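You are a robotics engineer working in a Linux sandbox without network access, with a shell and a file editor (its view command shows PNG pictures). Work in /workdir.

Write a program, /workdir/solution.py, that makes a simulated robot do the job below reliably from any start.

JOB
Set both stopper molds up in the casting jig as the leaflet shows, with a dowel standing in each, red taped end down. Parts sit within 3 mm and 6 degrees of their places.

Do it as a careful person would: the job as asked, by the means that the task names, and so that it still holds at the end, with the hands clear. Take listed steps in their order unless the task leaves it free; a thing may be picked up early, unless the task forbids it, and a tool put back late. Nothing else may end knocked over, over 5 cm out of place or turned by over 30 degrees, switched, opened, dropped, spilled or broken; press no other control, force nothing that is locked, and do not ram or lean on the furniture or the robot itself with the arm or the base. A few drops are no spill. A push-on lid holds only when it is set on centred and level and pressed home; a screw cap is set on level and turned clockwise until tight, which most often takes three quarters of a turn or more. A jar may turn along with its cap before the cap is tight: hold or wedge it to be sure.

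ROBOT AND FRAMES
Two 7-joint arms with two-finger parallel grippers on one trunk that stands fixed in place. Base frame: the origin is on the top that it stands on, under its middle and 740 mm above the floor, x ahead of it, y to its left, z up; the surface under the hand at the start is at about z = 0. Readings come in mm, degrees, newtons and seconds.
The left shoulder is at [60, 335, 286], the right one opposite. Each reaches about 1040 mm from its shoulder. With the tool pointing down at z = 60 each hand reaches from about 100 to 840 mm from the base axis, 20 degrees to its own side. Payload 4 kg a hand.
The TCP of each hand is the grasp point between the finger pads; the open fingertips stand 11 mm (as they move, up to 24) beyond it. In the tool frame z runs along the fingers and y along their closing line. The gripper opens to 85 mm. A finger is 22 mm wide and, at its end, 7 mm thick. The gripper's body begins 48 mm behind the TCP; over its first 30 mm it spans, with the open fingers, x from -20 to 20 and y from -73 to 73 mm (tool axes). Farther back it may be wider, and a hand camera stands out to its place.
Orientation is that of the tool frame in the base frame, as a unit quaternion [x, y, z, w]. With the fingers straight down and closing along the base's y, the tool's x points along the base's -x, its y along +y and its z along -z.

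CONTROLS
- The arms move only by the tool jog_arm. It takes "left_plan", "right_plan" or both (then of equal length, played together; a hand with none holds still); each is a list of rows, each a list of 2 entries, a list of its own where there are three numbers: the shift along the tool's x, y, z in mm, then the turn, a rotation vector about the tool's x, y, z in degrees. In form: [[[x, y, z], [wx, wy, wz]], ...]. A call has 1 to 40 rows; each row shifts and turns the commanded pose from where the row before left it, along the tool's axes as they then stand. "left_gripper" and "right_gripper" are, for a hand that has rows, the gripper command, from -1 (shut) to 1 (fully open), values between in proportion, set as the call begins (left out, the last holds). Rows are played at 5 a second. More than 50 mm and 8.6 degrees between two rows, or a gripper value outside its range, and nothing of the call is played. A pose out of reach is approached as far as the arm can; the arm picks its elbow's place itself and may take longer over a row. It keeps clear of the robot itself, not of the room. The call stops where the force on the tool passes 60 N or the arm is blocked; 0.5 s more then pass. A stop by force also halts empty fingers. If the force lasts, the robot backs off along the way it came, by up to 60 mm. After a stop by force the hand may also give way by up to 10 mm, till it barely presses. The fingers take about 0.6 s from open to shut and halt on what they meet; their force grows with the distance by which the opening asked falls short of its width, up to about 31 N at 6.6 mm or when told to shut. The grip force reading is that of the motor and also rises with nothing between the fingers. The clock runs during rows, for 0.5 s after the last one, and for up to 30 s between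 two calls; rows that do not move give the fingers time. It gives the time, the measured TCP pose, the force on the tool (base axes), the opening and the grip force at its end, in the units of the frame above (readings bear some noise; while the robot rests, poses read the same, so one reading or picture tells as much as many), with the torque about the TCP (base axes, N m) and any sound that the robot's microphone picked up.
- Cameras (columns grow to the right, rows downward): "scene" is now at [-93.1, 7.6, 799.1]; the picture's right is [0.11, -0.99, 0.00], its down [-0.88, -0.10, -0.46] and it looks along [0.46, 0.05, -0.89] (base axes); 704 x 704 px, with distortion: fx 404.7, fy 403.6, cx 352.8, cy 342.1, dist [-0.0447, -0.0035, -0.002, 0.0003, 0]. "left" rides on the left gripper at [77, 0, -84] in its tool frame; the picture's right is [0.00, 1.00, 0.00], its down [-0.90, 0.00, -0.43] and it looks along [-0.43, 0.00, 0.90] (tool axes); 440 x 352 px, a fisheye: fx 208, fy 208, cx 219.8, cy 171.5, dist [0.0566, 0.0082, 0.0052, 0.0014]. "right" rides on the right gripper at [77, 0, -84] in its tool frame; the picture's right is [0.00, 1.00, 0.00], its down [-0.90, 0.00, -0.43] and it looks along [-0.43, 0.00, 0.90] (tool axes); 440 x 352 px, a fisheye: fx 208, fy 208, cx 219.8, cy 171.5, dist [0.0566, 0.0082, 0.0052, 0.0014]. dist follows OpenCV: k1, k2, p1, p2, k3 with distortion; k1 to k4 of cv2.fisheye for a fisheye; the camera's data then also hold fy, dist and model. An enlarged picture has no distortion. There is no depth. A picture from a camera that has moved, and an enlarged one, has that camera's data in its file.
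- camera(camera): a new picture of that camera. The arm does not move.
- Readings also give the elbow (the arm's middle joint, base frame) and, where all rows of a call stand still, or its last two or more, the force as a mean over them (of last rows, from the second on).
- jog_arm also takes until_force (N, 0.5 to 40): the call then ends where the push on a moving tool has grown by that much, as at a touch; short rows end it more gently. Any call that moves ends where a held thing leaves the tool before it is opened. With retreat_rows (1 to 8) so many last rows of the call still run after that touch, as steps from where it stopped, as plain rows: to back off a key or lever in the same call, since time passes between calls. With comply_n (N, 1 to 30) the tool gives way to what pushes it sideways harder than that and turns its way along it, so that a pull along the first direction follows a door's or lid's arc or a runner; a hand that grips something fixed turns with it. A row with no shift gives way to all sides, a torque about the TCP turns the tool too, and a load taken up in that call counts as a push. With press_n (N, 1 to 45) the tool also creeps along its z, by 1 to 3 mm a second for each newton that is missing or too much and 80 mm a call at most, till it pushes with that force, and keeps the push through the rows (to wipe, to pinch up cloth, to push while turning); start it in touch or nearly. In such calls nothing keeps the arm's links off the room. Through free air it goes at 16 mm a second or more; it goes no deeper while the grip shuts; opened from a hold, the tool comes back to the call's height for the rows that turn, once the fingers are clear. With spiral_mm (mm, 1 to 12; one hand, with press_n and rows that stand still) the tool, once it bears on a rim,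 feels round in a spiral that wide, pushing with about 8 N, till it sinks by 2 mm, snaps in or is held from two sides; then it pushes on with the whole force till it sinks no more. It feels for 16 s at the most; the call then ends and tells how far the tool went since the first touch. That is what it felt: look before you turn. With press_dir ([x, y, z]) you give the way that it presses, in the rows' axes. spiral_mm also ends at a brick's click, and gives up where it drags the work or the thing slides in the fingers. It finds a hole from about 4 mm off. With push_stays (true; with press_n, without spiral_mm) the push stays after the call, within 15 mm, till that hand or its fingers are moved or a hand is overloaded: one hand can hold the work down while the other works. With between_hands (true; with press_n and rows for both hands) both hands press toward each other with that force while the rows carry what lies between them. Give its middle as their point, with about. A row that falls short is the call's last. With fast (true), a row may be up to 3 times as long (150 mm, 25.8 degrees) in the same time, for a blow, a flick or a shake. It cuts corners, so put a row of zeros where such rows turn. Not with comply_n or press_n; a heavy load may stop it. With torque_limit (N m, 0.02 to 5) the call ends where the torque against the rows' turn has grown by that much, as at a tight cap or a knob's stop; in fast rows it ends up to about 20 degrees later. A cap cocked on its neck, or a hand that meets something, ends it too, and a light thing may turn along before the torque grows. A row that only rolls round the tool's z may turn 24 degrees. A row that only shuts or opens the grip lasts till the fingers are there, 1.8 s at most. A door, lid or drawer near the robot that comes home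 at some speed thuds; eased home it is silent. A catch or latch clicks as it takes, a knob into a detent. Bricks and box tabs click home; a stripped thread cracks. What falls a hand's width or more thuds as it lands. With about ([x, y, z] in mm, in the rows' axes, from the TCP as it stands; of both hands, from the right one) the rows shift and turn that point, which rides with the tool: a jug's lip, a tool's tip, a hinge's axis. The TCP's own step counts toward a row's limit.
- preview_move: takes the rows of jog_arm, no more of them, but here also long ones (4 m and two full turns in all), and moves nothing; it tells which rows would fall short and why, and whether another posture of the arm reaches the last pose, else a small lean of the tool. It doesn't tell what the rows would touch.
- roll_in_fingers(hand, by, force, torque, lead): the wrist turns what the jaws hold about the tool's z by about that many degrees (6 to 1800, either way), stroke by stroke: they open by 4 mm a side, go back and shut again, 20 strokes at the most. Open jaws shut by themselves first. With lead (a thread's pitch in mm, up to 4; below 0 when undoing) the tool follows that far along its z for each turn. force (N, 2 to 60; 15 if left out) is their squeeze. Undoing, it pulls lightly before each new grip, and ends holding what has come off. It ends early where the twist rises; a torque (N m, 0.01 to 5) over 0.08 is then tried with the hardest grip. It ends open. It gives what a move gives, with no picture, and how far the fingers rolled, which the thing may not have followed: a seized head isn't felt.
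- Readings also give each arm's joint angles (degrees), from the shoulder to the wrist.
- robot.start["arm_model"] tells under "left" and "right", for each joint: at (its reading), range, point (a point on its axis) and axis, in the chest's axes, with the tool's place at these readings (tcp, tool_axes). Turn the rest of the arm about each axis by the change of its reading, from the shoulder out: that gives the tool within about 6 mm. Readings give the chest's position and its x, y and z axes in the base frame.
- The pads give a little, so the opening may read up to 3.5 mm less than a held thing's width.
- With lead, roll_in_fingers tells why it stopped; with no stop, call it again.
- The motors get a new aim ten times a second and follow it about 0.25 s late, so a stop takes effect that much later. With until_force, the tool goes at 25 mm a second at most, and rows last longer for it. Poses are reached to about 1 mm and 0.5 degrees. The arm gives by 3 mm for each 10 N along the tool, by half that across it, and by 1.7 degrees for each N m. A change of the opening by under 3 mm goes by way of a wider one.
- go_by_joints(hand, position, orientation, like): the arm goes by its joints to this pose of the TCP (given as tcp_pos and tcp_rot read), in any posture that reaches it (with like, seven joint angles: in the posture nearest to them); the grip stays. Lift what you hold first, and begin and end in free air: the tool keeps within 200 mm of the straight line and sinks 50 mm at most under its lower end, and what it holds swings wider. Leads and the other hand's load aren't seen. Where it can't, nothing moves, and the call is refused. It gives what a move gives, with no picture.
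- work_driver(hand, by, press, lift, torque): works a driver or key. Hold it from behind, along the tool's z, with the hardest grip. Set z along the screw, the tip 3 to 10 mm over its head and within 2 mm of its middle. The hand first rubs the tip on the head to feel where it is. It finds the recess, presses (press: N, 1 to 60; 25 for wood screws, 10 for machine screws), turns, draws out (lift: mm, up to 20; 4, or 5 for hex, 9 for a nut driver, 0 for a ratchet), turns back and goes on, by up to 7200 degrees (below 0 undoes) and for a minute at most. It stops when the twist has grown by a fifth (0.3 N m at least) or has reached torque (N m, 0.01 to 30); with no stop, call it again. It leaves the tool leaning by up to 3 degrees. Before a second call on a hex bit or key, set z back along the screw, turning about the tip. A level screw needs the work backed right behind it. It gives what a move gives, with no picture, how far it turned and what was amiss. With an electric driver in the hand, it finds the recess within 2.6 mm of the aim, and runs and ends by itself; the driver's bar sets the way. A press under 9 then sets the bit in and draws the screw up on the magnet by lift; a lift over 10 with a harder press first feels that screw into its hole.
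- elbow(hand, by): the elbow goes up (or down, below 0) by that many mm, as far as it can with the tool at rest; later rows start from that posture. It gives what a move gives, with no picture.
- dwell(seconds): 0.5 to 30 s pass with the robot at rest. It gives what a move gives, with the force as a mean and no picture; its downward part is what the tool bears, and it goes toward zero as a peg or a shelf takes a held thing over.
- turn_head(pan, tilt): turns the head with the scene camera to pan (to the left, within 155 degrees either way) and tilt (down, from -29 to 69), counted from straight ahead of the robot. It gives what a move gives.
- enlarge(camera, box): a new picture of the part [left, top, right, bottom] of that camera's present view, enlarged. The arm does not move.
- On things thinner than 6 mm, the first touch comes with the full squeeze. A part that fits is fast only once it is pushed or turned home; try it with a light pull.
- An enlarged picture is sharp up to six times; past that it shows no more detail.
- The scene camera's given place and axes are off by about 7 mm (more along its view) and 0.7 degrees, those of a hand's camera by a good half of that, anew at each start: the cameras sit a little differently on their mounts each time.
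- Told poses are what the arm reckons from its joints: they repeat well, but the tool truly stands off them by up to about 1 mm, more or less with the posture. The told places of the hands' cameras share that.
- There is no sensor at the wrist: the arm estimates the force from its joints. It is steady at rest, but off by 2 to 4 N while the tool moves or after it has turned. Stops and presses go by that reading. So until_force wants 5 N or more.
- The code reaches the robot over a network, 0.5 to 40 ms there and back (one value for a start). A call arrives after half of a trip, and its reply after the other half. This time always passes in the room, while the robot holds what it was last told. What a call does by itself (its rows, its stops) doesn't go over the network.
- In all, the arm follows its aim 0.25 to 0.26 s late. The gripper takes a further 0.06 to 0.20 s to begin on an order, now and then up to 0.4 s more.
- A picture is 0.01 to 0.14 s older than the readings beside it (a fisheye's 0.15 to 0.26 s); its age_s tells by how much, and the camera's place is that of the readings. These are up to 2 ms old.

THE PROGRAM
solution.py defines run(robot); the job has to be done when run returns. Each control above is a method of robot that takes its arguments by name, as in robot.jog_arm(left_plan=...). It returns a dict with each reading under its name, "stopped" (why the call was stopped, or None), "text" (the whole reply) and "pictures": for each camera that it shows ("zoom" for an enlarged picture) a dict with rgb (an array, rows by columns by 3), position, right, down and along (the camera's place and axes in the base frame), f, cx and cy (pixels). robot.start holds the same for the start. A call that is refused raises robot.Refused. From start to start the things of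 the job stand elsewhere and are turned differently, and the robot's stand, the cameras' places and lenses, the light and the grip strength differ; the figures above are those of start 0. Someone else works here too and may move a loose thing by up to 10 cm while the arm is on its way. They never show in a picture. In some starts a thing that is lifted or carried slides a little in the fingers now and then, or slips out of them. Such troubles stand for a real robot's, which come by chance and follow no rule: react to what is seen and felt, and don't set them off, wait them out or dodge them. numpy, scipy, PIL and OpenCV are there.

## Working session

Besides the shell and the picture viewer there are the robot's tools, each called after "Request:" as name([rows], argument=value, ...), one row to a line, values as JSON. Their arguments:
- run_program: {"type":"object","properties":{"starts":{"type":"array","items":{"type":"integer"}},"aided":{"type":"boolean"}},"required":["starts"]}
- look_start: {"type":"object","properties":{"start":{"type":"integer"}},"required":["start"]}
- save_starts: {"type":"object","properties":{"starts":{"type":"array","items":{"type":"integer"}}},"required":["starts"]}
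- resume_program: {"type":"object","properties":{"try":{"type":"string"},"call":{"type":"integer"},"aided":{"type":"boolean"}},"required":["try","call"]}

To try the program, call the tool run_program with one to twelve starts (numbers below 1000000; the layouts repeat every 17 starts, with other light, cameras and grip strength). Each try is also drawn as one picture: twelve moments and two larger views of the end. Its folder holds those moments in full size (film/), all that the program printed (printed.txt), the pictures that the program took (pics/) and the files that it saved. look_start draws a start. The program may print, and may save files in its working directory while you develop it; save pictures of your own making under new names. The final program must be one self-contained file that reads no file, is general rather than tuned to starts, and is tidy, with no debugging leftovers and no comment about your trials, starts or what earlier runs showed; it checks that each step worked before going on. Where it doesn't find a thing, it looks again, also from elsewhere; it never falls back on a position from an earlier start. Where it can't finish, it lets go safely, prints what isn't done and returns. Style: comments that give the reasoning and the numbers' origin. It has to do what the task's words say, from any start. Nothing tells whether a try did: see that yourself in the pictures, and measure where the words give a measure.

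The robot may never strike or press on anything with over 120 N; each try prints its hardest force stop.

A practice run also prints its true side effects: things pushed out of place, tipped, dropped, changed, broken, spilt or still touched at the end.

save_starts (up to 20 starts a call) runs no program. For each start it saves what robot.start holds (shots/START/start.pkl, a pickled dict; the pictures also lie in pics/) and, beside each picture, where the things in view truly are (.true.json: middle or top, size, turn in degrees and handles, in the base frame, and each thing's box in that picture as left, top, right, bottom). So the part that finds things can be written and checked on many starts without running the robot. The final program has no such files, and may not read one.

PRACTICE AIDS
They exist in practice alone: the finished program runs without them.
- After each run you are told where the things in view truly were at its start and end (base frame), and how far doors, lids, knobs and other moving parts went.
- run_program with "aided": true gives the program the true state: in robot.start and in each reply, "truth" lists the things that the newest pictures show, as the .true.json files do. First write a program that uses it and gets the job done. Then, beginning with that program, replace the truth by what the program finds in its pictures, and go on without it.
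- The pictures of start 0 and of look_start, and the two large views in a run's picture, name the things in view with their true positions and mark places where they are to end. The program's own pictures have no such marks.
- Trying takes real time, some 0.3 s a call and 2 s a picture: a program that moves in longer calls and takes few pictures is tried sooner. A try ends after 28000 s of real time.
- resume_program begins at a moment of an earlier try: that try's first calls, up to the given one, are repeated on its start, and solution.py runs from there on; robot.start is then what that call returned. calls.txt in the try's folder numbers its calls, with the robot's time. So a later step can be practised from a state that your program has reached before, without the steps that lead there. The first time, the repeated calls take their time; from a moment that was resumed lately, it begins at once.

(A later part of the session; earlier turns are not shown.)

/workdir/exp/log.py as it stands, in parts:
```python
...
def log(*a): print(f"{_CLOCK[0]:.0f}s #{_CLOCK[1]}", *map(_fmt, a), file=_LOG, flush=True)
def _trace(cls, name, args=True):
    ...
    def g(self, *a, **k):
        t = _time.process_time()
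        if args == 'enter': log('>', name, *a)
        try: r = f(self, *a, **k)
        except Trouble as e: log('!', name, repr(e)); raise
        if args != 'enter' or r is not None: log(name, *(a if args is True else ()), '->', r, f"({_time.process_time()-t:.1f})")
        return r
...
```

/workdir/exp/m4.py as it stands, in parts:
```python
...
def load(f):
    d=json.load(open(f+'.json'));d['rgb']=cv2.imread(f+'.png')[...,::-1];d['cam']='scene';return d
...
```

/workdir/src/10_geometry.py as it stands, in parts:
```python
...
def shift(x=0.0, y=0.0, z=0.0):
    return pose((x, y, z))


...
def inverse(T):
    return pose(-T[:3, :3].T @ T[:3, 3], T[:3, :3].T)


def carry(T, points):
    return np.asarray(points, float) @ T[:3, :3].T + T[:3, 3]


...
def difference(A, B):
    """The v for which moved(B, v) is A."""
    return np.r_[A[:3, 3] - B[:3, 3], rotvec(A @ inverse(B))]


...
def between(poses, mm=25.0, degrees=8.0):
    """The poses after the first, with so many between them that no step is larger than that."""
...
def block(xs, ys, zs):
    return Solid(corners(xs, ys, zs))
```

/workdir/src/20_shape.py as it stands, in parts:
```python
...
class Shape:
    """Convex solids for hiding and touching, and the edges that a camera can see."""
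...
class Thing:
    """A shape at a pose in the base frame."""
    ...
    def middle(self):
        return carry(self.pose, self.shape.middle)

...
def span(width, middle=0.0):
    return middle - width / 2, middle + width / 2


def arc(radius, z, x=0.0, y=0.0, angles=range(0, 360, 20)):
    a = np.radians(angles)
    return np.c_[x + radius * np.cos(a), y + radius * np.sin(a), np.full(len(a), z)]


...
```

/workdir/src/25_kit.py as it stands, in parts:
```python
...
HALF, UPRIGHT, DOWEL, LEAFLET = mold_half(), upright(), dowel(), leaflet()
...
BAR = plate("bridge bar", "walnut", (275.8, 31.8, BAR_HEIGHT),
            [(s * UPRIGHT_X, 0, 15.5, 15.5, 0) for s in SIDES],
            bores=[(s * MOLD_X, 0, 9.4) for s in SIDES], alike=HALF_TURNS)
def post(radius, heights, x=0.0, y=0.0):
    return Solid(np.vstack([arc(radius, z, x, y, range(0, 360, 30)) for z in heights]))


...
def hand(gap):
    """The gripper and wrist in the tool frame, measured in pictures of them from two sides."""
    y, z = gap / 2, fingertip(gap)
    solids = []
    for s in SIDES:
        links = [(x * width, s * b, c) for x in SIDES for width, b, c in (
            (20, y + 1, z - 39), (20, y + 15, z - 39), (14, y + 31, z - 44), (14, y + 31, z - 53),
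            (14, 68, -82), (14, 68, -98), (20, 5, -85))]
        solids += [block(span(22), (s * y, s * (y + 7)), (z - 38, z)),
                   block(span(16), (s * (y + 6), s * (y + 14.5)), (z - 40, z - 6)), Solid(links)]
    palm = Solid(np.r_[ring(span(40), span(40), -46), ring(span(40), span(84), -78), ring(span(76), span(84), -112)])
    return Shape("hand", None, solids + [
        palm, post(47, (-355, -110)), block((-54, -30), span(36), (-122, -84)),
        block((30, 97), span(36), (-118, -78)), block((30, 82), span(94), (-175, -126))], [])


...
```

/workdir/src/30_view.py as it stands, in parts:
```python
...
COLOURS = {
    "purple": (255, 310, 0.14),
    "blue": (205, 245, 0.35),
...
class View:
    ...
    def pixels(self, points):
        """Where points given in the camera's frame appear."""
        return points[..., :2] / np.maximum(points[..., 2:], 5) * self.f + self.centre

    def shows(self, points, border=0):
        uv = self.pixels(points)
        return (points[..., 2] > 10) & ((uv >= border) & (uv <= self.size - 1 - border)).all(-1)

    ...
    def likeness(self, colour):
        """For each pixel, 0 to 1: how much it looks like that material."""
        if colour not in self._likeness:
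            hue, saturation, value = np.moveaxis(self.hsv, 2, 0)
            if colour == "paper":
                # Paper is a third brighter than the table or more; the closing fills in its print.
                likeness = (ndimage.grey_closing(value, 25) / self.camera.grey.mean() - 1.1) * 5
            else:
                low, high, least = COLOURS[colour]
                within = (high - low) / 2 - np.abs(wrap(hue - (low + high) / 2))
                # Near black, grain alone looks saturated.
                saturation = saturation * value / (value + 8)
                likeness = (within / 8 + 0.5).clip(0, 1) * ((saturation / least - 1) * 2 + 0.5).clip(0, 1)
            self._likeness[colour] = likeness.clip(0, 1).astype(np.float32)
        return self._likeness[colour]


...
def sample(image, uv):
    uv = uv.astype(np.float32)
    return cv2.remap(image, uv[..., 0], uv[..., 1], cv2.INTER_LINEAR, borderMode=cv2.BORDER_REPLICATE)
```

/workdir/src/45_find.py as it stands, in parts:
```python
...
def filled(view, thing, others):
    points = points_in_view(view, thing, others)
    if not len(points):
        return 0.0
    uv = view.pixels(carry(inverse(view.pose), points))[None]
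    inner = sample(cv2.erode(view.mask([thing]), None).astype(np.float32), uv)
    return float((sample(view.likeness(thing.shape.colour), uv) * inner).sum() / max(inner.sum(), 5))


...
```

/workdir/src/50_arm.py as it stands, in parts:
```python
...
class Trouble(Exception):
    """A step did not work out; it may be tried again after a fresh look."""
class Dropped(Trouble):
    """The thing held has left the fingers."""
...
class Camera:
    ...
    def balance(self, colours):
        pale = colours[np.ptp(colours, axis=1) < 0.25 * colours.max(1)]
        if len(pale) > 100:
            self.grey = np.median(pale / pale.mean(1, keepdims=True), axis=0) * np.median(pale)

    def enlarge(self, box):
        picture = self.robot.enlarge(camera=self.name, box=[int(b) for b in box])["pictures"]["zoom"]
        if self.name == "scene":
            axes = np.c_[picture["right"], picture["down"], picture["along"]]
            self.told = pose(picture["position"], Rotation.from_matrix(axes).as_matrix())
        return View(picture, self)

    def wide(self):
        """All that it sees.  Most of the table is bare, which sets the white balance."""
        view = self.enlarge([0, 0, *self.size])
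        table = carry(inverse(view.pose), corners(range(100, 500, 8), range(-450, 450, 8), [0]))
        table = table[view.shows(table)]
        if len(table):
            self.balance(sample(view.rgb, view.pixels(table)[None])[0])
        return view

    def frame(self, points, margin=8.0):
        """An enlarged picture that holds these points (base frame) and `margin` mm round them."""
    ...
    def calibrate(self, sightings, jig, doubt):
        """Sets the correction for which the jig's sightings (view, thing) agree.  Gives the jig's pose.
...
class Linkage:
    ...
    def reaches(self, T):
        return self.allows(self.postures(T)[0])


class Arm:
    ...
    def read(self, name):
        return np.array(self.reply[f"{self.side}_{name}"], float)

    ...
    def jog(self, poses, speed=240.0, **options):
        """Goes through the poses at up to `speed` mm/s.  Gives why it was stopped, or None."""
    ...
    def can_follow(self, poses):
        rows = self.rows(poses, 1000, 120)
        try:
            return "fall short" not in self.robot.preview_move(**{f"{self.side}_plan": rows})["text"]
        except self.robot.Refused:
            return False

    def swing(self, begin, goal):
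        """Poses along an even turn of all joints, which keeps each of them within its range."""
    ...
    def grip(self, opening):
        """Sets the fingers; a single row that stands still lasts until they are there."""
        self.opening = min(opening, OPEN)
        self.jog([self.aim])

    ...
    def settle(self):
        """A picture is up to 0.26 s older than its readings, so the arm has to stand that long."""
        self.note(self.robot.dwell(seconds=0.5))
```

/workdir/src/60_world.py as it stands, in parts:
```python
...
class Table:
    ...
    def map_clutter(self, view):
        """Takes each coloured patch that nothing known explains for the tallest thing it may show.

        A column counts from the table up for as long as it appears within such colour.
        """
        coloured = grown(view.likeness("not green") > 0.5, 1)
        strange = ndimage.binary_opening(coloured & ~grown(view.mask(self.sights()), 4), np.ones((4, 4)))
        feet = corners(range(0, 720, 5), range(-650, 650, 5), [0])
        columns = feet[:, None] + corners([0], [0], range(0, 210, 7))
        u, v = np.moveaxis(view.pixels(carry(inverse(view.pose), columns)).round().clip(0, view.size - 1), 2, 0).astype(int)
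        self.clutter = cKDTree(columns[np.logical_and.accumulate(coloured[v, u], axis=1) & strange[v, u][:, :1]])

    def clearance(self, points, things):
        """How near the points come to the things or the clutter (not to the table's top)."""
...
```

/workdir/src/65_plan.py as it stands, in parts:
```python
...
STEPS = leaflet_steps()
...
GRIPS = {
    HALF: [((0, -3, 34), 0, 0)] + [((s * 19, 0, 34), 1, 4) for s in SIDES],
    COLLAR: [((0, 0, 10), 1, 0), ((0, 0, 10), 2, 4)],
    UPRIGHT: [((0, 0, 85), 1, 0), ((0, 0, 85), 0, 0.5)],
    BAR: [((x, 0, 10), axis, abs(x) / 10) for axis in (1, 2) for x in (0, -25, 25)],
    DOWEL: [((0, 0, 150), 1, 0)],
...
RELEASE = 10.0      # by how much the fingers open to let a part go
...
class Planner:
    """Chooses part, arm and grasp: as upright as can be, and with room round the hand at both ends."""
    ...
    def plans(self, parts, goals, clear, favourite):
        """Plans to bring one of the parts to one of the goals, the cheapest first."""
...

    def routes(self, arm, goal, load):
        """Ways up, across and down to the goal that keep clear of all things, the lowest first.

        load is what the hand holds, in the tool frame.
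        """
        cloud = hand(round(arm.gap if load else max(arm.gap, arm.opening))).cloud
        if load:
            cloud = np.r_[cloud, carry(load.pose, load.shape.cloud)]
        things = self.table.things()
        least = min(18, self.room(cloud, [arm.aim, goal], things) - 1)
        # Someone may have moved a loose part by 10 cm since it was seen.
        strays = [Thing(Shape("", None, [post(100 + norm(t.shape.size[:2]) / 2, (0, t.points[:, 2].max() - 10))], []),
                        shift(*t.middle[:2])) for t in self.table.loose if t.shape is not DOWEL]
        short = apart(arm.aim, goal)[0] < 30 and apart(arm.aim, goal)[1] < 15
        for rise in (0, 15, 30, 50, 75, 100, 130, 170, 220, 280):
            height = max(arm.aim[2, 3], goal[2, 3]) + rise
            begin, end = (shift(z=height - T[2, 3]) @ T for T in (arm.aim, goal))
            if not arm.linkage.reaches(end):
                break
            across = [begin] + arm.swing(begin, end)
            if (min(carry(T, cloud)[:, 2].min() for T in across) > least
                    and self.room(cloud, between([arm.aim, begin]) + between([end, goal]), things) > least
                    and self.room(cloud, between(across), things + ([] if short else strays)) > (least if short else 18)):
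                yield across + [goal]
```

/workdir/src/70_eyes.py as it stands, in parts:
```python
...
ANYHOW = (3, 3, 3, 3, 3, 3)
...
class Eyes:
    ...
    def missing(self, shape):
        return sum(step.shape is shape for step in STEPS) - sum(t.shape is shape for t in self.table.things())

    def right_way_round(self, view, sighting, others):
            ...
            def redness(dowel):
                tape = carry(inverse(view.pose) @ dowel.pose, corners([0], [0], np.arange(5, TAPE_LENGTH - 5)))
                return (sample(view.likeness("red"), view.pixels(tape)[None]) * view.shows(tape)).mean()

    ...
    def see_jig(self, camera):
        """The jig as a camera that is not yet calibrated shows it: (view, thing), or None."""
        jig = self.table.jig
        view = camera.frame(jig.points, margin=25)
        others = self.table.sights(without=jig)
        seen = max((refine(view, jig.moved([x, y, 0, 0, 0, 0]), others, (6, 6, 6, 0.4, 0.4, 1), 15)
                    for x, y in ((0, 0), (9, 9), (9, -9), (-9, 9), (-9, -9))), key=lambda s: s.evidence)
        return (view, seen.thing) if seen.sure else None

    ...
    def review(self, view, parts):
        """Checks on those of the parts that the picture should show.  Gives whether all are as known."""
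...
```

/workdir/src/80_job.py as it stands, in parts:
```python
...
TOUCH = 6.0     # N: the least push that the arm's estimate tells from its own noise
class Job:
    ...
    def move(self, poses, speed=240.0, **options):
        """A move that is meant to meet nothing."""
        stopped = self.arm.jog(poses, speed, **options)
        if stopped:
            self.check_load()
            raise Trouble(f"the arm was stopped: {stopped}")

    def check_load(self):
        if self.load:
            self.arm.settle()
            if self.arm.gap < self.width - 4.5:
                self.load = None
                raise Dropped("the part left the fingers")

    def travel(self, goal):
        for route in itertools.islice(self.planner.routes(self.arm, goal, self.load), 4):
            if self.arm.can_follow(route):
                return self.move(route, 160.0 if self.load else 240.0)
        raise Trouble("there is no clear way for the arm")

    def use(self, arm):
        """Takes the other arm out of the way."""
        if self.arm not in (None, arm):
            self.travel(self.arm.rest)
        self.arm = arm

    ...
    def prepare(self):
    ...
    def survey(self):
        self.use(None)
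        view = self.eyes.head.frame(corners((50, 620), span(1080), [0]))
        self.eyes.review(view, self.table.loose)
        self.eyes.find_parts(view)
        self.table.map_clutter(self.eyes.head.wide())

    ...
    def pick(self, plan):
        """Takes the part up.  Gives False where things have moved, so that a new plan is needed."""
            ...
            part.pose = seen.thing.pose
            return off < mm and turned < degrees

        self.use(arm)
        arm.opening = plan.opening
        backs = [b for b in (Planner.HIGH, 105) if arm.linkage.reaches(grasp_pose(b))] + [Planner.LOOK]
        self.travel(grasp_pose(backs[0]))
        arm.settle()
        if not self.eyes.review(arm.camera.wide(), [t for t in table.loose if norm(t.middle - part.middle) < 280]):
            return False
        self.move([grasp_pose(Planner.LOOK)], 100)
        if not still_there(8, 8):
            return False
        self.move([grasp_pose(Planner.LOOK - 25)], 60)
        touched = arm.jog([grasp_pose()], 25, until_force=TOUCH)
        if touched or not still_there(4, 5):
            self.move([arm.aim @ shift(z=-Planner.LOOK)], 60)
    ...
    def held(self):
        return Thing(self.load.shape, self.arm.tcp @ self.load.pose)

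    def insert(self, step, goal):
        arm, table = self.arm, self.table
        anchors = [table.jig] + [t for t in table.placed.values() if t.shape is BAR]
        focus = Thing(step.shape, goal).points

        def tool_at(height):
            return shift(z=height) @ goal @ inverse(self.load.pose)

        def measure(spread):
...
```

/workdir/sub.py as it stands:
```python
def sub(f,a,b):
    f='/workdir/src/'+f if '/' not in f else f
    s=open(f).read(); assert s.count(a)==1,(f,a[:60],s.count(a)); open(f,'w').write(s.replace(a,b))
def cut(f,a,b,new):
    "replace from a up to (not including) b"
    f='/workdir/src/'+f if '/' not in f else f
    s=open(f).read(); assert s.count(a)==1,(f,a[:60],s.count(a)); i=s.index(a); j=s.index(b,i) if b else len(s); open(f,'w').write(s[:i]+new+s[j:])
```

```bash
cd /workdir && python - <<'E'
from sub import *
sub('30_view.py','"purple": (255, 310, 0.14)','"purple": (255, 335, 0.14)')
sub('30_view.py','''((saturation / least - 1) * 2 + 0.5).clip(0, 1)
''','''((saturation / least - 1) * 2 + 0.5).clip(0, 1)
                # A face in shadow shows what it mirrors more than its own colour: it may be anything.
                likeness = np.maximum(likeness, 0.55 * (5.5 - 10 * value / self.camera.grey.mean()).clip(0, 1))
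''')
sub('60_world.py','view.likeness("not green") > 0.5','view.likeness("not green") > 0.6')
sub('45_find.py','(sample(view.likeness(thing.shape.colour), uv) * inner)','((sample(view.likeness(thing.shape.colour), uv) > 0.4) * inner)')
sub('70_eyes.py','(sample(view.likeness("red"), view.pixels(tape)[None]) * view.shows(tape)).mean()','((sample(view.likeness("red"), view.pixels(tape)[None]) > 0.6) & view.shows(tape)).mean()')
sub('70_eyes.py','return (view, seen.thing) if seen.sure else None','return (view, seen.thing) if seen.quality > 0.55 and seen.evidence > 100 else None')
sub('25_kit.py','block((30, 97), span(36), (-118, -78))','block((30, 100), span(36), (-118, -74))')
cut('50_arm.py','    def wide(self):','        table = carry(','''    def wide(self, points=None):
        """All that it sees, or all round the points.  The bare table in it sets the white balance."""
        view = self.enlarge([0, 0, *self.size]) if points is None else self.frame(points)
''')
cut('65_plan.py','    def routes(self',None,'''    def routes(self, arm, goal, load):
        """Ways up, across and down to the goal that keep clear of all things, the best first.

        load is what the hand holds, in the tool frame.
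        """
        cloud = hand(round(arm.gap if load else max(arm.gap, arm.opening))).cloud
        if load:
            cloud = np.r_[cloud, carry(load.pose, load.shape.cloud)]
        things, ends = self.table.things(), (arm.aim, goal)

        def room(T, among):
            points = carry(T, cloud)
            return min(self.table.clearance(points, among), points[:, 2].min())

        def clear(poses, among, margin):
            # Where the way begins or ends in a narrow place, the margin builds up from there.
            limits = [(end[:3, 3], room(end, among) - 1.5) for end in ends]
            return all(room(T, among) >= min(margin, *[r + 0.1 * norm((T[:3, 3] - p)[:2]) for p, r in limits])
                       for T in between(poses))

        # Someone may have moved a loose part by 10 cm since it was seen.
        strays = [Thing(Shape("", None, [post(100 + norm(t.shape.size[:2]) / 2, (0, t.points[:, 2].max()))], []),
                        shift(*t.middle[:2])) for t in self.table.loose if t.shape is not DOWEL]
        for margin, wary in ((18, True), (18, False), (7, False)):
            for rise, raised in itertools.product((0, 20, 45, 75, 110, 150, 200, 260), ((1, 1), (0, 1), (1, 0))):
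                height = max(T[2, 3] for T in ends) + rise
                begin, end = (shift(z=up * (height - T[2, 3])) @ T for T, up in zip(ends, raised))
                route = [begin] + arm.swing(begin, end) + [goal]
                if (arm.linkage.reaches(end) and (not wary or clear([arm.aim] + route, strays, 8))
                        and clear([arm.aim] + route, things, margin)):
                    yield route


''')
cut('80_job.py','    def travel(self','    def use(','''    def travel(self, goal):
        for route in itertools.islice(self.planner.routes(self.arm, goal, self.load), 6):
            if self.arm.can_follow(route):
                return self.move(route, 160.0 if self.load else 240.0)
        raise Trouble("there is no clear way for the arm")

''')
sub('80_job.py','''        if not self.eyes.review(arm.camera.wide(), [t for t in table.loose if norm(t.middle - part.middle) < 280]):''','''        view = arm.camera.wide(arc(200, 0, *part.middle[:2]))
        if not self.eyes.review(view, [t for t in table.loose if norm(t.middle - part.middle) < 220]):''')
cut('80_job.py','    def insert(self',None,'''    def steer(self, goal, height):
        """Brings the held part over its goal.  The arm sticks and slips by about half a millimetre,
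        but its readings tell where it really is."""
        arm = self.arm
        for _ in range(6):
            error = difference(shift(z=height) @ goal, self.held().pose)
            log('servo', error, difference(arm.aim, arm.tcp)[:3])
            if np.abs(error[:2]).max() < 0.3:
                break
            self.move([shift(*0.7 * error[:2]) @ arm.aim], 10)

    def lower(self, goal, height, speed):
        """Lowers the held part to that height over its goal or until it touches.  Gives its height then."""
        def above():
            return difference(self.held().pose, goal)[2]

        self.arm.jog([shift(z=height - above()) @ self.arm.aim], speed, until_force=TOUCH)
        self.check_load()
        log('lowered', height, bool(self.arm.reply['stopped']), difference(goal, self.held().pose), self.arm.read('contact_force'), self.arm.read('joint angles').round())
        return above()

    def insert(self, step, goal):
        arm, table = self.arm, self.table
        anchors = [table.jig] + [t for t in table.placed.values() if t.shape is BAR]
        focus = Thing(step.shape, goal).points

        def tool_at(height):
            return shift(z=height) @ goal @ inverse(self.load.pose)

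        def measure(spread):
            seen = self.eyes.measure(arm, self.held(), focus, anchors, spread)
            log('hold changed', difference(inverse(arm.tcp) @ seen.thing.pose, self.load.pose))
            self.load.pose = inverse(arm.tcp) @ seen.thing.pose

        self.travel(tool_at(step.clear + 20))
        measure(ANYHOW)
        self.move([tool_at(step.clear + 4)], 25)
        measure([1] * 6)
        self.steer(goal, step.clear + 4)
        if step.clear > step.entry and self.lower(goal, step.entry + 3, 15) < step.entry + 5:
            self.steer(goal, step.entry + 3)
        if self.lower(goal, -4, 10) > 3:
            arm.jog([arm.aim], press_n=10, spiral_mm=2, press_dir=(-arm.aim[2, :3]).tolist())
            arm.aim = arm.tcp
            log('spiral', difference(goal, self.held().pose), arm.read('contact_force'))
        arm.grip(self.width + RELEASE)
        part, self.load = self.held(), None
        self.move([arm.aim @ shift(z=-Planner.LOOK)], 50)
        seen = self.eyes.measure(arm, part, focus, anchors, [2] * 6)
        log('placed', step.name, difference(seen.thing.pose, goal), seen.quality, seen.filled)
        table.placed[step] = seen.thing

    def do(self, step):
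        table = self.table
        for _ in range(6):
            if any(self.eyes.missing(shape) for shape in GRIPS):
                self.survey()
            parts = [t for t in table.loose if t.shape is step.shape]
            place = table.jig.pose @ step.place
            if step.shape is DOWEL:
                bar = next(t for t in table.placed.values() if t.shape is BAR)
                place = shift(*(bar.middle - table.jig.middle)[:2]) @ place
            plan = next(self.planner.plans(parts, [place @ s for s in step.shape.symmetries], step.clear, self.arm))
            if plan.arm not in self.calibrated:
                self.calibrate(plan.arm)
            elif self.pick(plan):
                return self.insert(step, plan.goal)


def run(robot):
    job = Job(robot)
    job.prepare()
    for step in STEPS:
        try:
            job.do(step)
        except Dropped:
            job.arm.camera.wide(arc(150, 0, *job.arm.tcp[:2, 3]))
            job.arm.grip(40)
            job.do(step)
    job.use(None)
''')
sub('80_job.py','''        if self.load:
            self.arm.settle()
            if self.arm.gap < self.width - 4.5:
                self.load = None
                raise Dropped("the part left the fingers")
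''','''        if self.load and self.arm.gap < self.width - 4.5:
            self.load = None
            raise Dropped("the part left the fingers")
''')
sub('exp/log.py',"        if args != 'enter' or r is not None:","        if name == 'find' and a[2] == 0: return r\n        if args != 'enter' or r is not None:")
E
./build.sh exp/log.py
```

```text
(no output)
```

Request:
run_program(starts=[0,1,3,4,5,6], aided=true)

```text
start 0: the program ran to its end; ended at 413 s after 314 calls; force stops 0; side effects: none; picture: runs/011_start0/film.png
truly, at the start (base frame, mm): mold half middle [184.0, 180.0, 23.0], turned -45.0 degrees; mold half middle [455.0, 284.0, 23.0], turned -117.0 degrees; mold half middle [449.0, 10.0, 23.0], turned -157.0 degrees; mold half middle [239.0, 415.0, 23.0], turned -42.0 degrees; mold collar middle [381.0, 279.0, 10.0], turned 92.0 degrees; upright middle [302.0, -271.0, 62.0], turned 99.0 degrees; taped dowel middle [350.0, -235.0, 89.0], turned -90.0 degrees; upright middle [460.0, -89.0, 62.0], turned 3.0 degrees; taped dowel middle [350.0, -315.0, 89.0], turned -90.0 degrees; bridge bar middle [156.0, -32.0, 10.0], turned 57.0 degrees; leaflet middle [604.0, -20.0, 133.0], turned -90.0 degrees; brass post middle [392.0, -440.0, 93.0], turned -90.0 degrees; long stem middle [392.0, -480.0, 55.0], turned -90.0 degrees; short stem middle [348.0, -460.0, 35.0], turned -90.0 degrees; long stem middle [392.0, -520.0, 55.0], turned -90.0 degrees; brass post middle [392.0, -560.0, 93.0], turned -90.0 degrees
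truly, at the end (base frame, mm): mold half middle [324.0, 28.0, 33.0], turned -90.0 degrees; mold half middle [346.0, 28.0, 33.0], turned 90.0 degrees; mold half middle [346.0, -68.0, 33.0], turned 90.0 degrees; mold half middle [324.0, -68.0, 33.0], turned -90.0 degrees; mold collar middle [335.0, -20.0, 34.0], turned -90.0 degrees; upright middle [335.0, 98.0, 72.0], turned 90.0 degrees; taped dowel middle [350.0, -235.0, 89.0], turned -90.0 degrees; upright middle [513.0, 6.0, 57.0], turned 180.0 degrees; taped dowel middle [350.0, -315.0, 89.0], turned -90.0 degrees; bridge bar middle [156.0, -32.0, 10.0], turned 57.0 degrees; leaflet middle [604.0, -20.0, 133.0], turned -90.0 degrees; brass post middle [392.0, -560.0, 93.0], turned -90.0 degrees; raindrop middle [243.0, -618.0, 18.0], turned -90.0 degrees; raindrop middle [243.0, -674.0, 18.0], turned -90.0 degrees; raindrop middle [243.0, -562.0, 18.0], turned -90.0 degrees; short stem middle [348.0, -540.0, 35.0], turned -90.0 degrees
EXC n run
    job.do(step)
    ~~~~~~^^^^^^
  File "solution.py", line 1606, in g
    try: r = f(self, *a, **k)
             ~^^^^^^^^^^^^^^^
  File "solution.py", line 1563, in do
    plan = next(self.planner.plans(parts, [place @ s for s in step.shape.symmetries], step.clear, self.arm))
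StopIteration

start 1: the program ran to its end; ended at 466 s after 383 calls; force stops 0; side effects: none; picture: runs/011_start1/film.png
truly, at the start (base frame, mm): mold half middle [98.0, 52.0, 23.0], turned -43.0 degrees; mold half middle [379.0, 146.0, 23.0], turned 118.0 degrees; mold half middle [270.0, 172.0, 23.0], turned 162.0 degrees; mold half middle [432.0, -63.0, 23.0], turned 59.0 degrees; mold collar middle [443.0, 236.0, 10.0], turned 1.0 degrees; upright middle [118.0, -79.0, 62.0], turned -22.0 degrees; taped dowel middle [300.0, -235.0, 89.0], turned -90.0 degrees; upright middle [382.0, -136.0, 62.0], turned 148.0 degrees; taped dowel middle [300.0, -315.0, 89.0], turned -90.0 degrees; bridge bar middle [171.0, 21.0, 10.0], turned -92.0 degrees; brass post middle [342.0, -440.0, 93.0], turned -90.0 degrees; leaflet middle [567.0, -64.0, 133.0], turned -90.0 degrees; long stem middle [342.0, -480.0, 55.0], turned -90.0 degrees; short stem middle [298.0, -460.0, 35.0], turned -90.0 degrees; long stem middle [342.0, -520.0, 55.0], turned -90.0 degrees; brass post middle [342.0, -560.0, 93.0], turned -90.0 degrees
truly, at the end (base frame, mm): mold half middle [273.0, -68.0, 33.0], turned -90.0 degrees; mold half middle [274.0, 28.0, 33.0], turned -90.0 degrees; mold half middle [296.0, -68.0, 33.0], turned 90.0 degrees; mold half middle [296.0, 28.0, 33.0], turned 90.0 degrees; mold collar middle [285.0, -20.0, 34.0], turned -90.0 degrees; upright middle [285.0, 98.0, 72.0], turned 90.0 degrees; taped dowel middle [285.0, 27.0, 107.0], turned -89.0 degrees; upright middle [285.0, -138.0, 72.0], turned -90.0 degrees; taped dowel middle [285.0, -68.0, 107.0], turned -90.0 degrees; bridge bar middle [285.0, -21.0, 120.0], turned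 90.0 degrees; brass post middle [342.0, -560.0, 93.0], turned -90.0 degrees; long stem middle [342.0, -520.0, 55.0], turned -90.0 degrees; brass post middle [342.0, -440.0, 93.0], turned -90.0 degrees; short stem middle [298.0, -540.0, 35.0], turned -90.0 degrees; raindrop middle [193.0, -618.0, 18.0], turned -90.0 degrees; raindrop middle [193.0, -674.0, 18.0], turned -90.0 degrees

start 3: the program ran to its end; ended at 491 s after 410 calls; force stops 0; side effects: none; picture: runs/011_start3/film.png
truly, at the start (base frame, mm): mold half middle [242.0, 258.0, 23.0], turned 17.0 degrees; mold half middle [489.0, 331.0, 23.0], turned 32.0 degrees; mold half middle [257.0, 125.0, 23.0], turned -70.0 degrees; mold half middle [208.0, 406.0, 23.0], turned -31.0 degrees; mold collar middle [366.0, 270.0, 10.0], turned -113.0 degrees; upright middle [427.0, -16.0, 62.0], turned 91.0 degrees; taped dowel middle [350.0, -235.0, 89.0], turned -90.0 degrees; upright middle [480.0, -294.0, 62.0], turned -140.0 degrees; taped dowel middle [350.0, -315.0, 89.0], turned -90.0 degrees; bridge bar middle [165.0, -49.0, 10.0], turned 83.0 degrees; brass post middle [392.0, -440.0, 93.0], turned -90.0 degrees; leaflet middle [581.0, 24.0, 133.0], turned -92.0 degrees; long stem middle [392.0, -480.0, 55.0], turned -90.0 degrees; short stem middle [348.0, -460.0, 35.0], turned -90.0 degrees; long stem middle [392.0, -520.0, 55.0], turned -90.0 degrees; short stem middle [348.0, -500.0, 35.0], turned -90.0 degrees
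truly, at the end (base frame, mm): mold half middle [324.0, 28.0, 33.0], turned -90.0 degrees; mold half middle [346.0, 28.0, 33.0], turned 90.0 degrees; mold half middle [324.0, -68.0, 33.0], turned -90.0 degrees; mold half middle [208.0, 406.0, 23.0], turned -31.0 degrees; mold collar middle [335.0, -20.0, 34.0], turned 90.0 degrees; upright middle [335.0, 98.0, 72.0], turned -90.0 degrees; taped dowel middle [335.0, 28.0, 107.0], turned -90.0 degrees; upright middle [335.0, -138.0, 72.0], turned 90.0 degrees; taped dowel middle [334.0, -68.0, 107.0], turned -90.0 degrees; bridge bar middle [335.0, -20.0, 120.0], turned -90.0 degrees; brass post middle [392.0, -560.0, 93.0], turned -90.0 degrees; raindrop middle [243.0, -618.0, 18.0], turned -90.0 degrees; raindrop middle [243.0, -674.0, 18.0], turned -90.0 degrees; raindrop middle [243.0, -562.0, 18.0], turned -90.0 degrees; short stem middle [348.0, -540.0, 35.0], turned -90.0 degrees; long stem middle [392.0, -520.0, 55.0], turned -90.0 degrees

start 4: the program ran to its end; ended at 547 s after 400 calls; force stops 0; side effects: jig dowel1 on the floor; picture: runs/011_start4/film.png
truly, at the start (base frame, mm): mold half middle [255.0, 271.0, 23.0], turned -119.0 degrees; mold half middle [185.0, 97.0, 23.0], turned -12.0 degrees; mold half middle [412.0, 30.0, 23.0], turned -155.0 degrees; mold half middle [399.0, 382.0, 23.0], turned 168.0 degrees; mold collar middle [400.0, 268.0, 10.0], turned -137.0 degrees; upright middle [267.0, -321.0, 62.0], turned -63.0 degrees; taped dowel middle [350.0, -235.0, 89.0], turned -90.0 degrees; upright middle [445.0, -104.0, 62.0], turned 99.0 degrees; taped dowel middle [350.0, -315.0, 89.0], turned -90.0 degrees; bridge bar middle [151.0, -152.0,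 10.0], turned 53.0 degrees; leaflet middle [616.0, -1.0, 133.0], turned -92.0 degrees; brass post middle [392.0, -440.0, 93.0], turned -90.0 degrees; long stem middle [392.0, -480.0, 55.0], turned -90.0 degrees; short stem middle [348.0, -460.0, 35.0], turned -90.0 degrees
truly, at the end (base frame, mm): mold half middle [346.0, -68.0, 33.0], turned 90.0 degrees; mold half middle [346.0, 28.0, 33.0], turned 90.0 degrees; mold half middle [324.0, -68.0, 33.0], turned -90.0 degrees; mold half middle [324.0, 28.0, 33.0], turned -90.0 degrees; mold collar middle [335.0, -20.0, 34.0], turned 90.0 degrees; upright middle [334.0, -141.0, 73.0], turned 90.0 degrees; taped dowel middle [-140.0, 393.0, -736.0], turned -64.0 degrees; upright middle [335.0, 98.0, 72.0], turned -90.0 degrees; taped dowel middle [324.0, -107.0, 211.0], turned -44.0 degrees; bridge bar middle [329.0, -27.0, 132.0], turned -88.0 degrees; brass post middle [392.0, -560.0, 93.0], turned -90.0 degrees; raindrop middle [243.0, -618.0, 18.0], turned -90.0 degrees; raindrop middle [243.0, -674.0, 18.0], turned -90.0 degrees; short stem middle [348.0, -540.0, 35.0], turned -90.0 degrees; raindrop middle [243.0, -562.0, 18.0], turned -90.0 degrees; long stem middle [392.0, -520.0, 55.0], turned -90.0 degrees

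start 5: the program ran to its end; ended at 140 s after 94 calls; force stops 0; side effects: none; picture: runs/011_start5/film.png
truly, at the start (base frame, mm): mold half middle [69.0, 185.0, 23.0], turned -75.0 degrees; mold half middle [100.0, 64.0, 23.0], turned 40.0 degrees; mold half middle [315.0, 205.0, 23.0], turned -95.0 degrees; mold half middle [167.0, 314.0, 23.0], turned 127.0 degrees; mold collar middle [442.0, 409.0, 10.0], turned 142.0 degrees; upright middle [410.0, -296.0, 62.0], turned -96.0 degrees; taped dowel middle [250.0, -135.0, 89.0], turned -90.0 degrees; upright middle [448.0, -217.0, 62.0], turned 112.0 degrees; taped dowel middle [250.0, -215.0, 89.0], turned -90.0 degrees; bridge bar middle [370.0, 61.0, 10.0], turned -89.0 degrees; leaflet middle [516.0, 57.0, 133.0], turned -91.0 degrees; brass post middle [292.0, -340.0, 93.0], turned -90.0 degrees
truly, at the end (base frame, mm): mold half middle [246.0, 32.0, 33.0], turned 91.0 degrees; mold half middle [100.0, 64.0, 23.0], turned 40.0 degrees; mold half middle [246.0, 128.0, 33.0], turned 90.0 degrees; mold half middle [167.0, 314.0, 23.0], turned 127.0 degrees; mold collar middle [442.0, 409.0, 10.0], turned 142.0 degrees; upright middle [410.0, -296.0, 62.0], turned -96.0 degrees; taped dowel middle [250.0, -135.0, 89.0], turned -90.0 degrees; upright middle [448.0, -217.0, 62.0], turned 112.0 degrees; taped dowel middle [250.0, -215.0, 89.0], turned -90.0 degrees; bridge bar middle [370.0, 61.0, 10.0], turned -89.0 degrees; leaflet middle [516.0, 57.0, 133.0], turned -91.0 degrees; brass post middle [292.0, -340.0, 93.0], turned -90.0 degrees; short stem middle [248.0, -360.0, 35.0], turned -90.0 degrees; raindrop middle [143.0, -350.0, 18.0], turned -90.0 degrees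; long stem middle [292.0, -380.0, 55.0], turned -90.0 degrees; amber pane middle [370.0, 845.0, 52.0], turned -90.0 degrees
EXC n run
    job.do(step)
    ~~~~~~^^^^^^
  File "solution.py", line 1606, in g
    try: r = f(self, *a, **k)
             ~^^^^^^^^^^^^^^^
  File "solution.py", line 1563, in do
    plan = next(self.planner.plans(parts, [place @ s for s in step.shape.symmetries], step.clear, self.arm))
StopIteration

start 6: the program ran to its end; ended at 261 s after 205 calls; force stops 0; side effects: none; picture: runs/011_start6/film.png
truly, at the start (base frame, mm): mold half middle [211.0, 139.0, 23.0], turned -6.0 degrees; mold half middle [93.0, 208.0, 23.0], turned 26.0 degrees; mold half middle [444.0, 68.0, 23.0], turned -74.0 degrees; mold half middle [302.0, 184.0, 23.0], turned -118.0 degrees; mold collar middle [424.0, 264.0, 10.0], turned -64.0 degrees; upright middle [240.0, -297.0, 62.0], turned 99.0 degrees; taped dowel middle [350.0, -235.0, 89.0], turned -90.0 degrees; upright middle [530.0, -275.0, 62.0], turned -41.0 degrees; taped dowel middle [350.0, -315.0, 89.0], turned -90.0 degrees; bridge bar middle [168.0, -45.0, 10.0], turned -124.0 degrees; leaflet middle [603.0, 51.0, 133.0], turned -92.0 degrees; brass post middle [392.0, -440.0, 93.0], turned -90.0 degrees; long stem middle [392.0, -480.0, 55.0], turned -90.0 degrees; short stem middle [348.0, -460.0, 35.0], turned -90.0 degrees; long stem middle [392.0, -520.0, 55.0], turned -90.0 degrees; short stem middle [348.0, -500.0, 35.0], turned -90.0 degrees
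truly, at the end (base frame, mm): mold half middle [334.0, -68.0, 33.0], turned 89.0 degrees; mold half middle [304.0, 26.0, 35.0], turned -80.0 degrees; mold half middle [345.0, 24.0, 39.0], turned 90.0 degrees; mold half middle [266.0, 215.0, 11.0], turned -139.0 degrees; mold collar middle [424.0, 264.0, 10.0], turned -64.0 degrees; upright middle [240.0, -297.0, 62.0], turned 99.0 degrees; taped dowel middle [350.0, -235.0, 89.0], turned -90.0 degrees; upright middle [530.0, -275.0, 62.0], turned -41.0 degrees; taped dowel middle [350.0, -315.0, 89.0], turned -90.0 degrees; bridge bar middle [168.0, -45.0, 10.0], turned -124.0 degrees; leaflet middle [603.0, 51.0, 133.0], turned -92.0 degrees; red scrap tray middle [330.0, 730.0, 13.0], turned -90.0 degrees; amber pane middle [470.0, 745.0, 52.0], turned -90.0 degrees
EXC n run
    job.do(step)
    ~~~~~~^^^^^^
  File "solution.py", line 1606, in g
    try: r = f(self, *a, **k)
             ~^^^^^^^^^^^^^^^
  File "solution.py", line 1563, in do
    plan = next(self.planner.plans(parts, [place @ s for s in step.shape.symmetries], step.clear, self.arm))
StopIteration
```

```bash
cd /workdir && for s in 0 3 4 5 6; do echo "== $s"; grep -a -E 'STOPPED|SOUND|^[0-9]+s #[0-9]+ (! |> survey|placed|REFUSED|preview)' runs/011_start$s/log.txt | cut -c1-170; grep -a 'hold changed' runs/011_start$s/log.txt | python -c "
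import sys,re
for l in sys.stdin:
    v=[float(x) for x in re.search(r'\[(.*)\]',l).group(1).split()]
    if max(map(abs,v))>1.6: print(l.strip())"; done
```

```text
== 0
12s #11 > survey
12s #25 > survey
45s #42 > survey
116s #89 placed left rear mold half [0.28 0.38 0.38 0.05 -0.11 0.55] 0.92 1
154s #124 placed right rear mold half [-0.37 -0.25 0.35 -0.1 -0.31 -0.94] 0.94 1
217s #174 STOPPED stopped in row 1 (right hand): it sank and bears again, or is held from two sides; the commanded pose is now the measured one
221s #179 placed left front mold half [-0.55 -0.12 0.35 0.16 0.04 -0] 0.86 0.83
289s #218 placed right front mold half [-0.39 -0.1 0.29 -0.03 -0.18 -0.03] 1 1
327s #249 placed collar [0.16 -0.47 -0.07 0.04 -0.21 0.09] 1 0.95
357s #265 STOPPED stopped in row 30 (left hand): the held thing left the tool; the commanded pose is now the measured one
357s #265 ! travel Dropped('the part left the fingers')
357s #265 ! insert Dropped('the part left the fingers')
357s #265 ! do Dropped('the part left the fingers')
358s #267 > survey
413s #314 placed left upright [-0.36 -0.52 0.47 0.02 -0.24 -0.32] 0.95 1
140s #108 hold changed [0.4 -1.64 0.12 -0.05 -0.03 0.5]
314s #237 hold changed [-0.1 3.26 0.1 -0.49 -0.09 0.13]
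== 3
12s #11 > survey
83s #67 placed left rear mold half [0.11 -0.25 0.51 -0.15 -0.03 -0.4] 0.89 0.91
190s #171 placed left front mold half [-0.64 0.18 0.71 0.02 0.19 0.32] 0.91 0.66
230s #212 placed right front mold half [-0.87 -0.14 0.83 -0.08 0.45 0.19] 0.91 0.89
278s #247 placed collar [0.23 -0.2 0.1 0.07 0.01 -0.02] 0.93 0.93
321s #282 placed left upright [-0.21 -0.14 0.87 0.03 -0.08 -0.75] 0.97 0.99
366s #315 placed right upright [0.07 0.53 0.73 0.05 0.01 0.08] 0.95 0.99
399s #343 placed bridge bar [0.14 0.26 0.13 -0.03 -0.42 -0.01] 0.95 0.91
445s #378 placed left dowel [-0.18 0.05 -0.03 -0.02 0.37 0.36] 0.86 1
485s #408 placed right dowel [-1.2 -0.17 0.28 -0.03 0.43 -0.12] 0.98 1
171s #152 hold changed [-0.98 3 0.52 0.38 0.09 0.63]
263s #233 hold changed [-0.14 1.99 -0.08 -0.01 -0.25 0.62]
306s #266 hold changed [-0.13 2.57 -0.13 0.75 0.4 -0.14]
388s #333 hold changed [-0.19 -1.89 -0.02 0.48 -0.39 0.26]
== 4
12s #11 > survey
75s #69 placed left rear mold half [-0.4 -0.01 0.48 0.02 -0.36 0.18] 0.83 0.9
111s #103 placed right rear mold half [-0.03 -0.08 0.42 -0.19 -0.06 -0.01] 0.94 1
180s #149 STOPPED stopped in row 1 (left hand): it sank and bears again, or is held from two sides; the commanded pose is now the measured one
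184s #154 placed left front mold half [-0.35 -0.74 0.63 -0.21 0.22 -0.55] 0.89 0.99
243s #197 placed right front mold half [-0.4 -0.26 0.67 -0.06 0.27 0.1] 0.94 0.99
282s #232 placed collar [-0.1 -0.61 0.13 -0.01 -0.32 -0.51] 1 0.97
320s #261 placed left upright [0.34 0.19 0.82 -0.05 -0.21 -0.03] 0.98 0.99
336s #275 preview left hand would fall short: row 1, 2 (row 1: joint 4 at its end (1 is at the shoulder); short by 47.0 mm and 0.0 degrees; another posture of the arm rea
336s #276 preview left hand would fall short: row 1, 2 (row 1: joint 4 at its end (1 is at the shoulder); short by 98.0 mm and 0.0 degrees; another posture of the arm rea
336s #277 preview left hand would fall short: row 1, 2 (row 1: joint 4 at its end (1 is at the shoulder); short by 159.0 mm and 0.0 degrees; another posture of the arm re
372s #293 placed right upright [-0.33 -0 8.37 -0.14 0.09 -0.33] 0.57 0.99
434s #326 placed bridge bar [-1.7 -3.2 13.16 5.39 -1.36 0.62] 0.97 0.98
483s #358 SOUND thud
486s #362 placed left dowel [-2.85 0.01 110.6 0.88 -0.58 0.08] 0.26 0.99
542s #398 placed right dowel [-1.09 -4.75 114.7 -1.13 0.47 -1.29] 0.29 0.78
97s #87 hold changed [1.49 0.34 1.44 0.01 3.28 -0.01]
404s #312 hold changed [1.55 2 -0.34 -0.75 -0.05 -0.68]
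455s #345 hold changed [-2.6 7.54 1.46 -3.32 -0.53 0.02]
457s #349 hold changed [0.55 2.63 -0.4 -0.78 0.16 -0.07]
== 5
22s #10 > survey
98s #63 placed left rear mold half [0.52 0.43 0.47 0.02 -0.19 -0.41] 0.9 1
140s #94 placed right rear mold half [0.08 0.39 0.29 0.04 0.01 0.79] 0.98 1
== 6
12s #10 > survey
91s #71 placed left rear mold half [0.13 0.12 11.13 -0.85 -1.82 -2.32] 0.13 0.48
159s #130 STOPPED stopped in row 1 (right hand): it sank and bears again, or is held from two sides; the commanded pose is now the measured one
163s #135 placed right rear mold half [-0.16 -4.41 1.35 0.36 -0.56 -0.29] 0.97 0.96
184s #153 STOPPED stopped in row 6 (right hand): the held thing left the tool; the commanded pose is now the measured one
184s #153 ! pick Dropped('the part left the fingers')
184s #153 ! do Dropped('the part left the fingers')
185s #155 > survey
261s #205 placed left front mold half [2.1 -0.2 53.8 3.36 -4.49 -0.7] 0.2 0.57
65s #59 hold changed [-5.12 1.03 1.37 0.28 0.47 3.13]
67s #63 hold changed [0.08 0.96 1.75 0.15 0.43 0.4]
143s #118 hold changed [-0.87 3.57 -0.62 0.08 0.14 1.42]
230s #187 hold changed [1.73 2 0.43 -0.14 -1.26 -0.06]
```

```bash
cd /workdir && cat > lg.sh <<'E'
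#!/bin/bash
# lg.sh start from to [width]: log lines of the latest run of that start between two call numbers
d=$(ls -d /workdir/runs/*_start$1 | tail -1); [[ $1 == *_* ]] && d=/workdir/runs/$1
awk -v a=$2 -v b=$3 '/^[0-9]+s #/{n=substr($2,2)+0} n>=a&&n<=b' $d/log.txt | cut -c1-${4:-200}
E
chmod +x lg.sh; ./lg.sh 0 8 56 260| grep -v '> '; ./lg.sh 0 249 285 | grep -v review;  echo; ./lg.sh 3 67 100 230 | grep -v travel
```

```text
12s #9 calibrated scene [-2.32 -5.94 -2.33 -0.34 0.15 -0.06] [346.2 -13.29 0] -90.1
45s #42 calibrated left [2.09 -3.61 -5.05 -0.16 0.08 0.03] [334.5 -20.1 0] -90.1
327s #249 measure -> <collar [334.6 -20.6 33.9] yaw -90.0 up [-0 0 1]> q1.00 f0.95 e757 (0.4)
327s #249 placed collar [0.16 -0.47 -0.07 0.04 -0.21 0.09] 1 0.95
327s #249 > do left upright
327s #249 > pick Plan(left <upright [459.4 -89.8 62.1] yaw 2.9 up [0 0 1]> tcp [459.3 -89.9 95.9] lean 0/0 cam -177/90 w 20 gc 0.0 open 40 cost 0.9)
327s #249 > travel T([458.8 -90.1 235.9] cam -177 lean 0)
342s #257 look_at -> <upright [459.5 -89.2 63.3] yaw 2.7 up [0 -0 1]> q0.99 f1.00 e193 (0.1)
346s #261 look_at -> <upright [459.3 -89.1 63.0] yaw 2.5 up [0 0 1]> q0.96 f1.00 e167 (0.1)
349s #263 pick -> True (0.4)
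349s #263 > insert left upright T([334.8 97.9 10] cam -90 lean 180)
349s #263 > travel T([333.9 98.4 139.9] cam 90 lean 0)
357s #265 STOPPED stopped in row 30 (left hand): the held thing left the tool; the commanded pose is now the measured one
357s #265 ! travel Dropped('the part left the fingers')
357s #265 ! insert Dropped('the part left the fingers')
357s #265 ! do Dropped('the part left the fingers')
358s #267 > do left upright
358s #267 > survey
358s #267 > travel T([230.0 640.0 400.0] cam -30 lean 0)
364s #273 find pic270 upright 1 -> [<upright [491.6 4.78 61.9] yaw 2.5 up [-0 -0.01 1]>] (2.3)
364s #274 > pick Plan(left <upright [491.6 4.78 61.9] yaw 2.5 up [-0 -0.01 1]> tcp [491.6 4.99 95.8] lean 0/0 cam -177/90 w 20 gc 0.0 open 40 cost 1.3)
364s #274 > travel T([491.6 5.87 235.8] cam -177 lean 0)
374s #279 find pic278 upright 1 -> [<upright [527.5 3.97 15.05] yaw 133.2 up [-1 0 -0]>] (0.4)
374s #279 pick -> False (0.5)
374s #279 > pick Plan(left <upright [300.0 -271.6 62.0] yaw 99.1 up [-0 -0.01 1]> tcp [300.4 -275.6 95.9] lean 0/0 cam -81/-90 w 20 gc 0.7 open 40 cost 2.6)
374s #279 > travel T([299.5 -275.6 235.9] cam -81 lean 0)

83s #67 measure -> <mold half [346.5 27.7 33.5] yaw 89.5 up [-0 -0 1]> q0.89 f0.91 e892 (0.2)
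83s #67 placed left rear mold half [0.11 -0.25 0.51 -0.15 -0.03 -0.4] 0.89 0.91
83s #67 > do right rear mold half
83s #67 > calibrate right
96s #73 see_jig right -> [pic73 <jig [334.2 -20.7 13.16] yaw -89.5 up [0 -0 1]>] (0.6)
101s #77 see_jig right -> [pic77 <jig [335.0 -19.78 13.54] yaw -89.6 up [0 -0 1]>] (0.6)
106s #81 see_jig right -> [pic81 <jig [334.8 -19.07 13.7] yaw -89.7 up [0 0 1]>] (0.6)
106s #81 calibrated right [-0.23 0.58 1.52 0.25 -0.19 0.44] [334.4 -19.94 0] -90.1
106s #81 > pick Plan(right <mold half [243.1 258.3 23.1] yaw 16.5 up [-0 0 1]> tcp [244.0 255.3 41.9] lean 0/0 cam -73/-0 w 50 gc 0.0 open 70 cost 1.1)
118s #87 find pic86 mold half 1 -> [<mold half [255.4 123.3 23.9] yaw -70.4 up [0.01 -0 1]>] (0.7)
118s #87 review -> False (0.8)
118s #87 pick -> False (0.9)
118s #87 > pick Plan(right <mold half [243.1 258.3 23.1] yaw 16.5 up [-0 0 1]> tcp [244.0 255.3 41.9] lean 0/0 cam -73/-0 w 50 gc 0.0 open 70 cost 1.1)
121s #92 find pic91 mold half 1 -> [<mold half [255.4 123.3 23.8] yaw -70.4 up [0.01 -0 1]>] (0.6)
121s #92 review -> False (0.7)
121s #92 pick -> False (0.7)
121s #92 > pick Plan(right <mold half [243.1 258.3 23.1] yaw 16.5 up [-0 0 1]> tcp [244.0 255.3 41.9] lean 0/0 cam -73/-0 w 50 gc 0.0 open 70 cost 1.1)
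124s #97 find pic96 mold half 1 -> [<mold half [255.4 123.3 23.8] yaw -70.4 up [0.01 -0 1]>] (0.6)
124s #97 review -> False (0.8)
124s #97 pick -> False (0.8)
124s #97 > pick Plan(right <mold half [243.1 258.3 23.1] yaw 16.5 up [-0 0 1]> tcp [244.0 255.3 41.9] lean 0/0 cam -73/-0 w 50 gc 0.0 open 70 cost 1.1)
```

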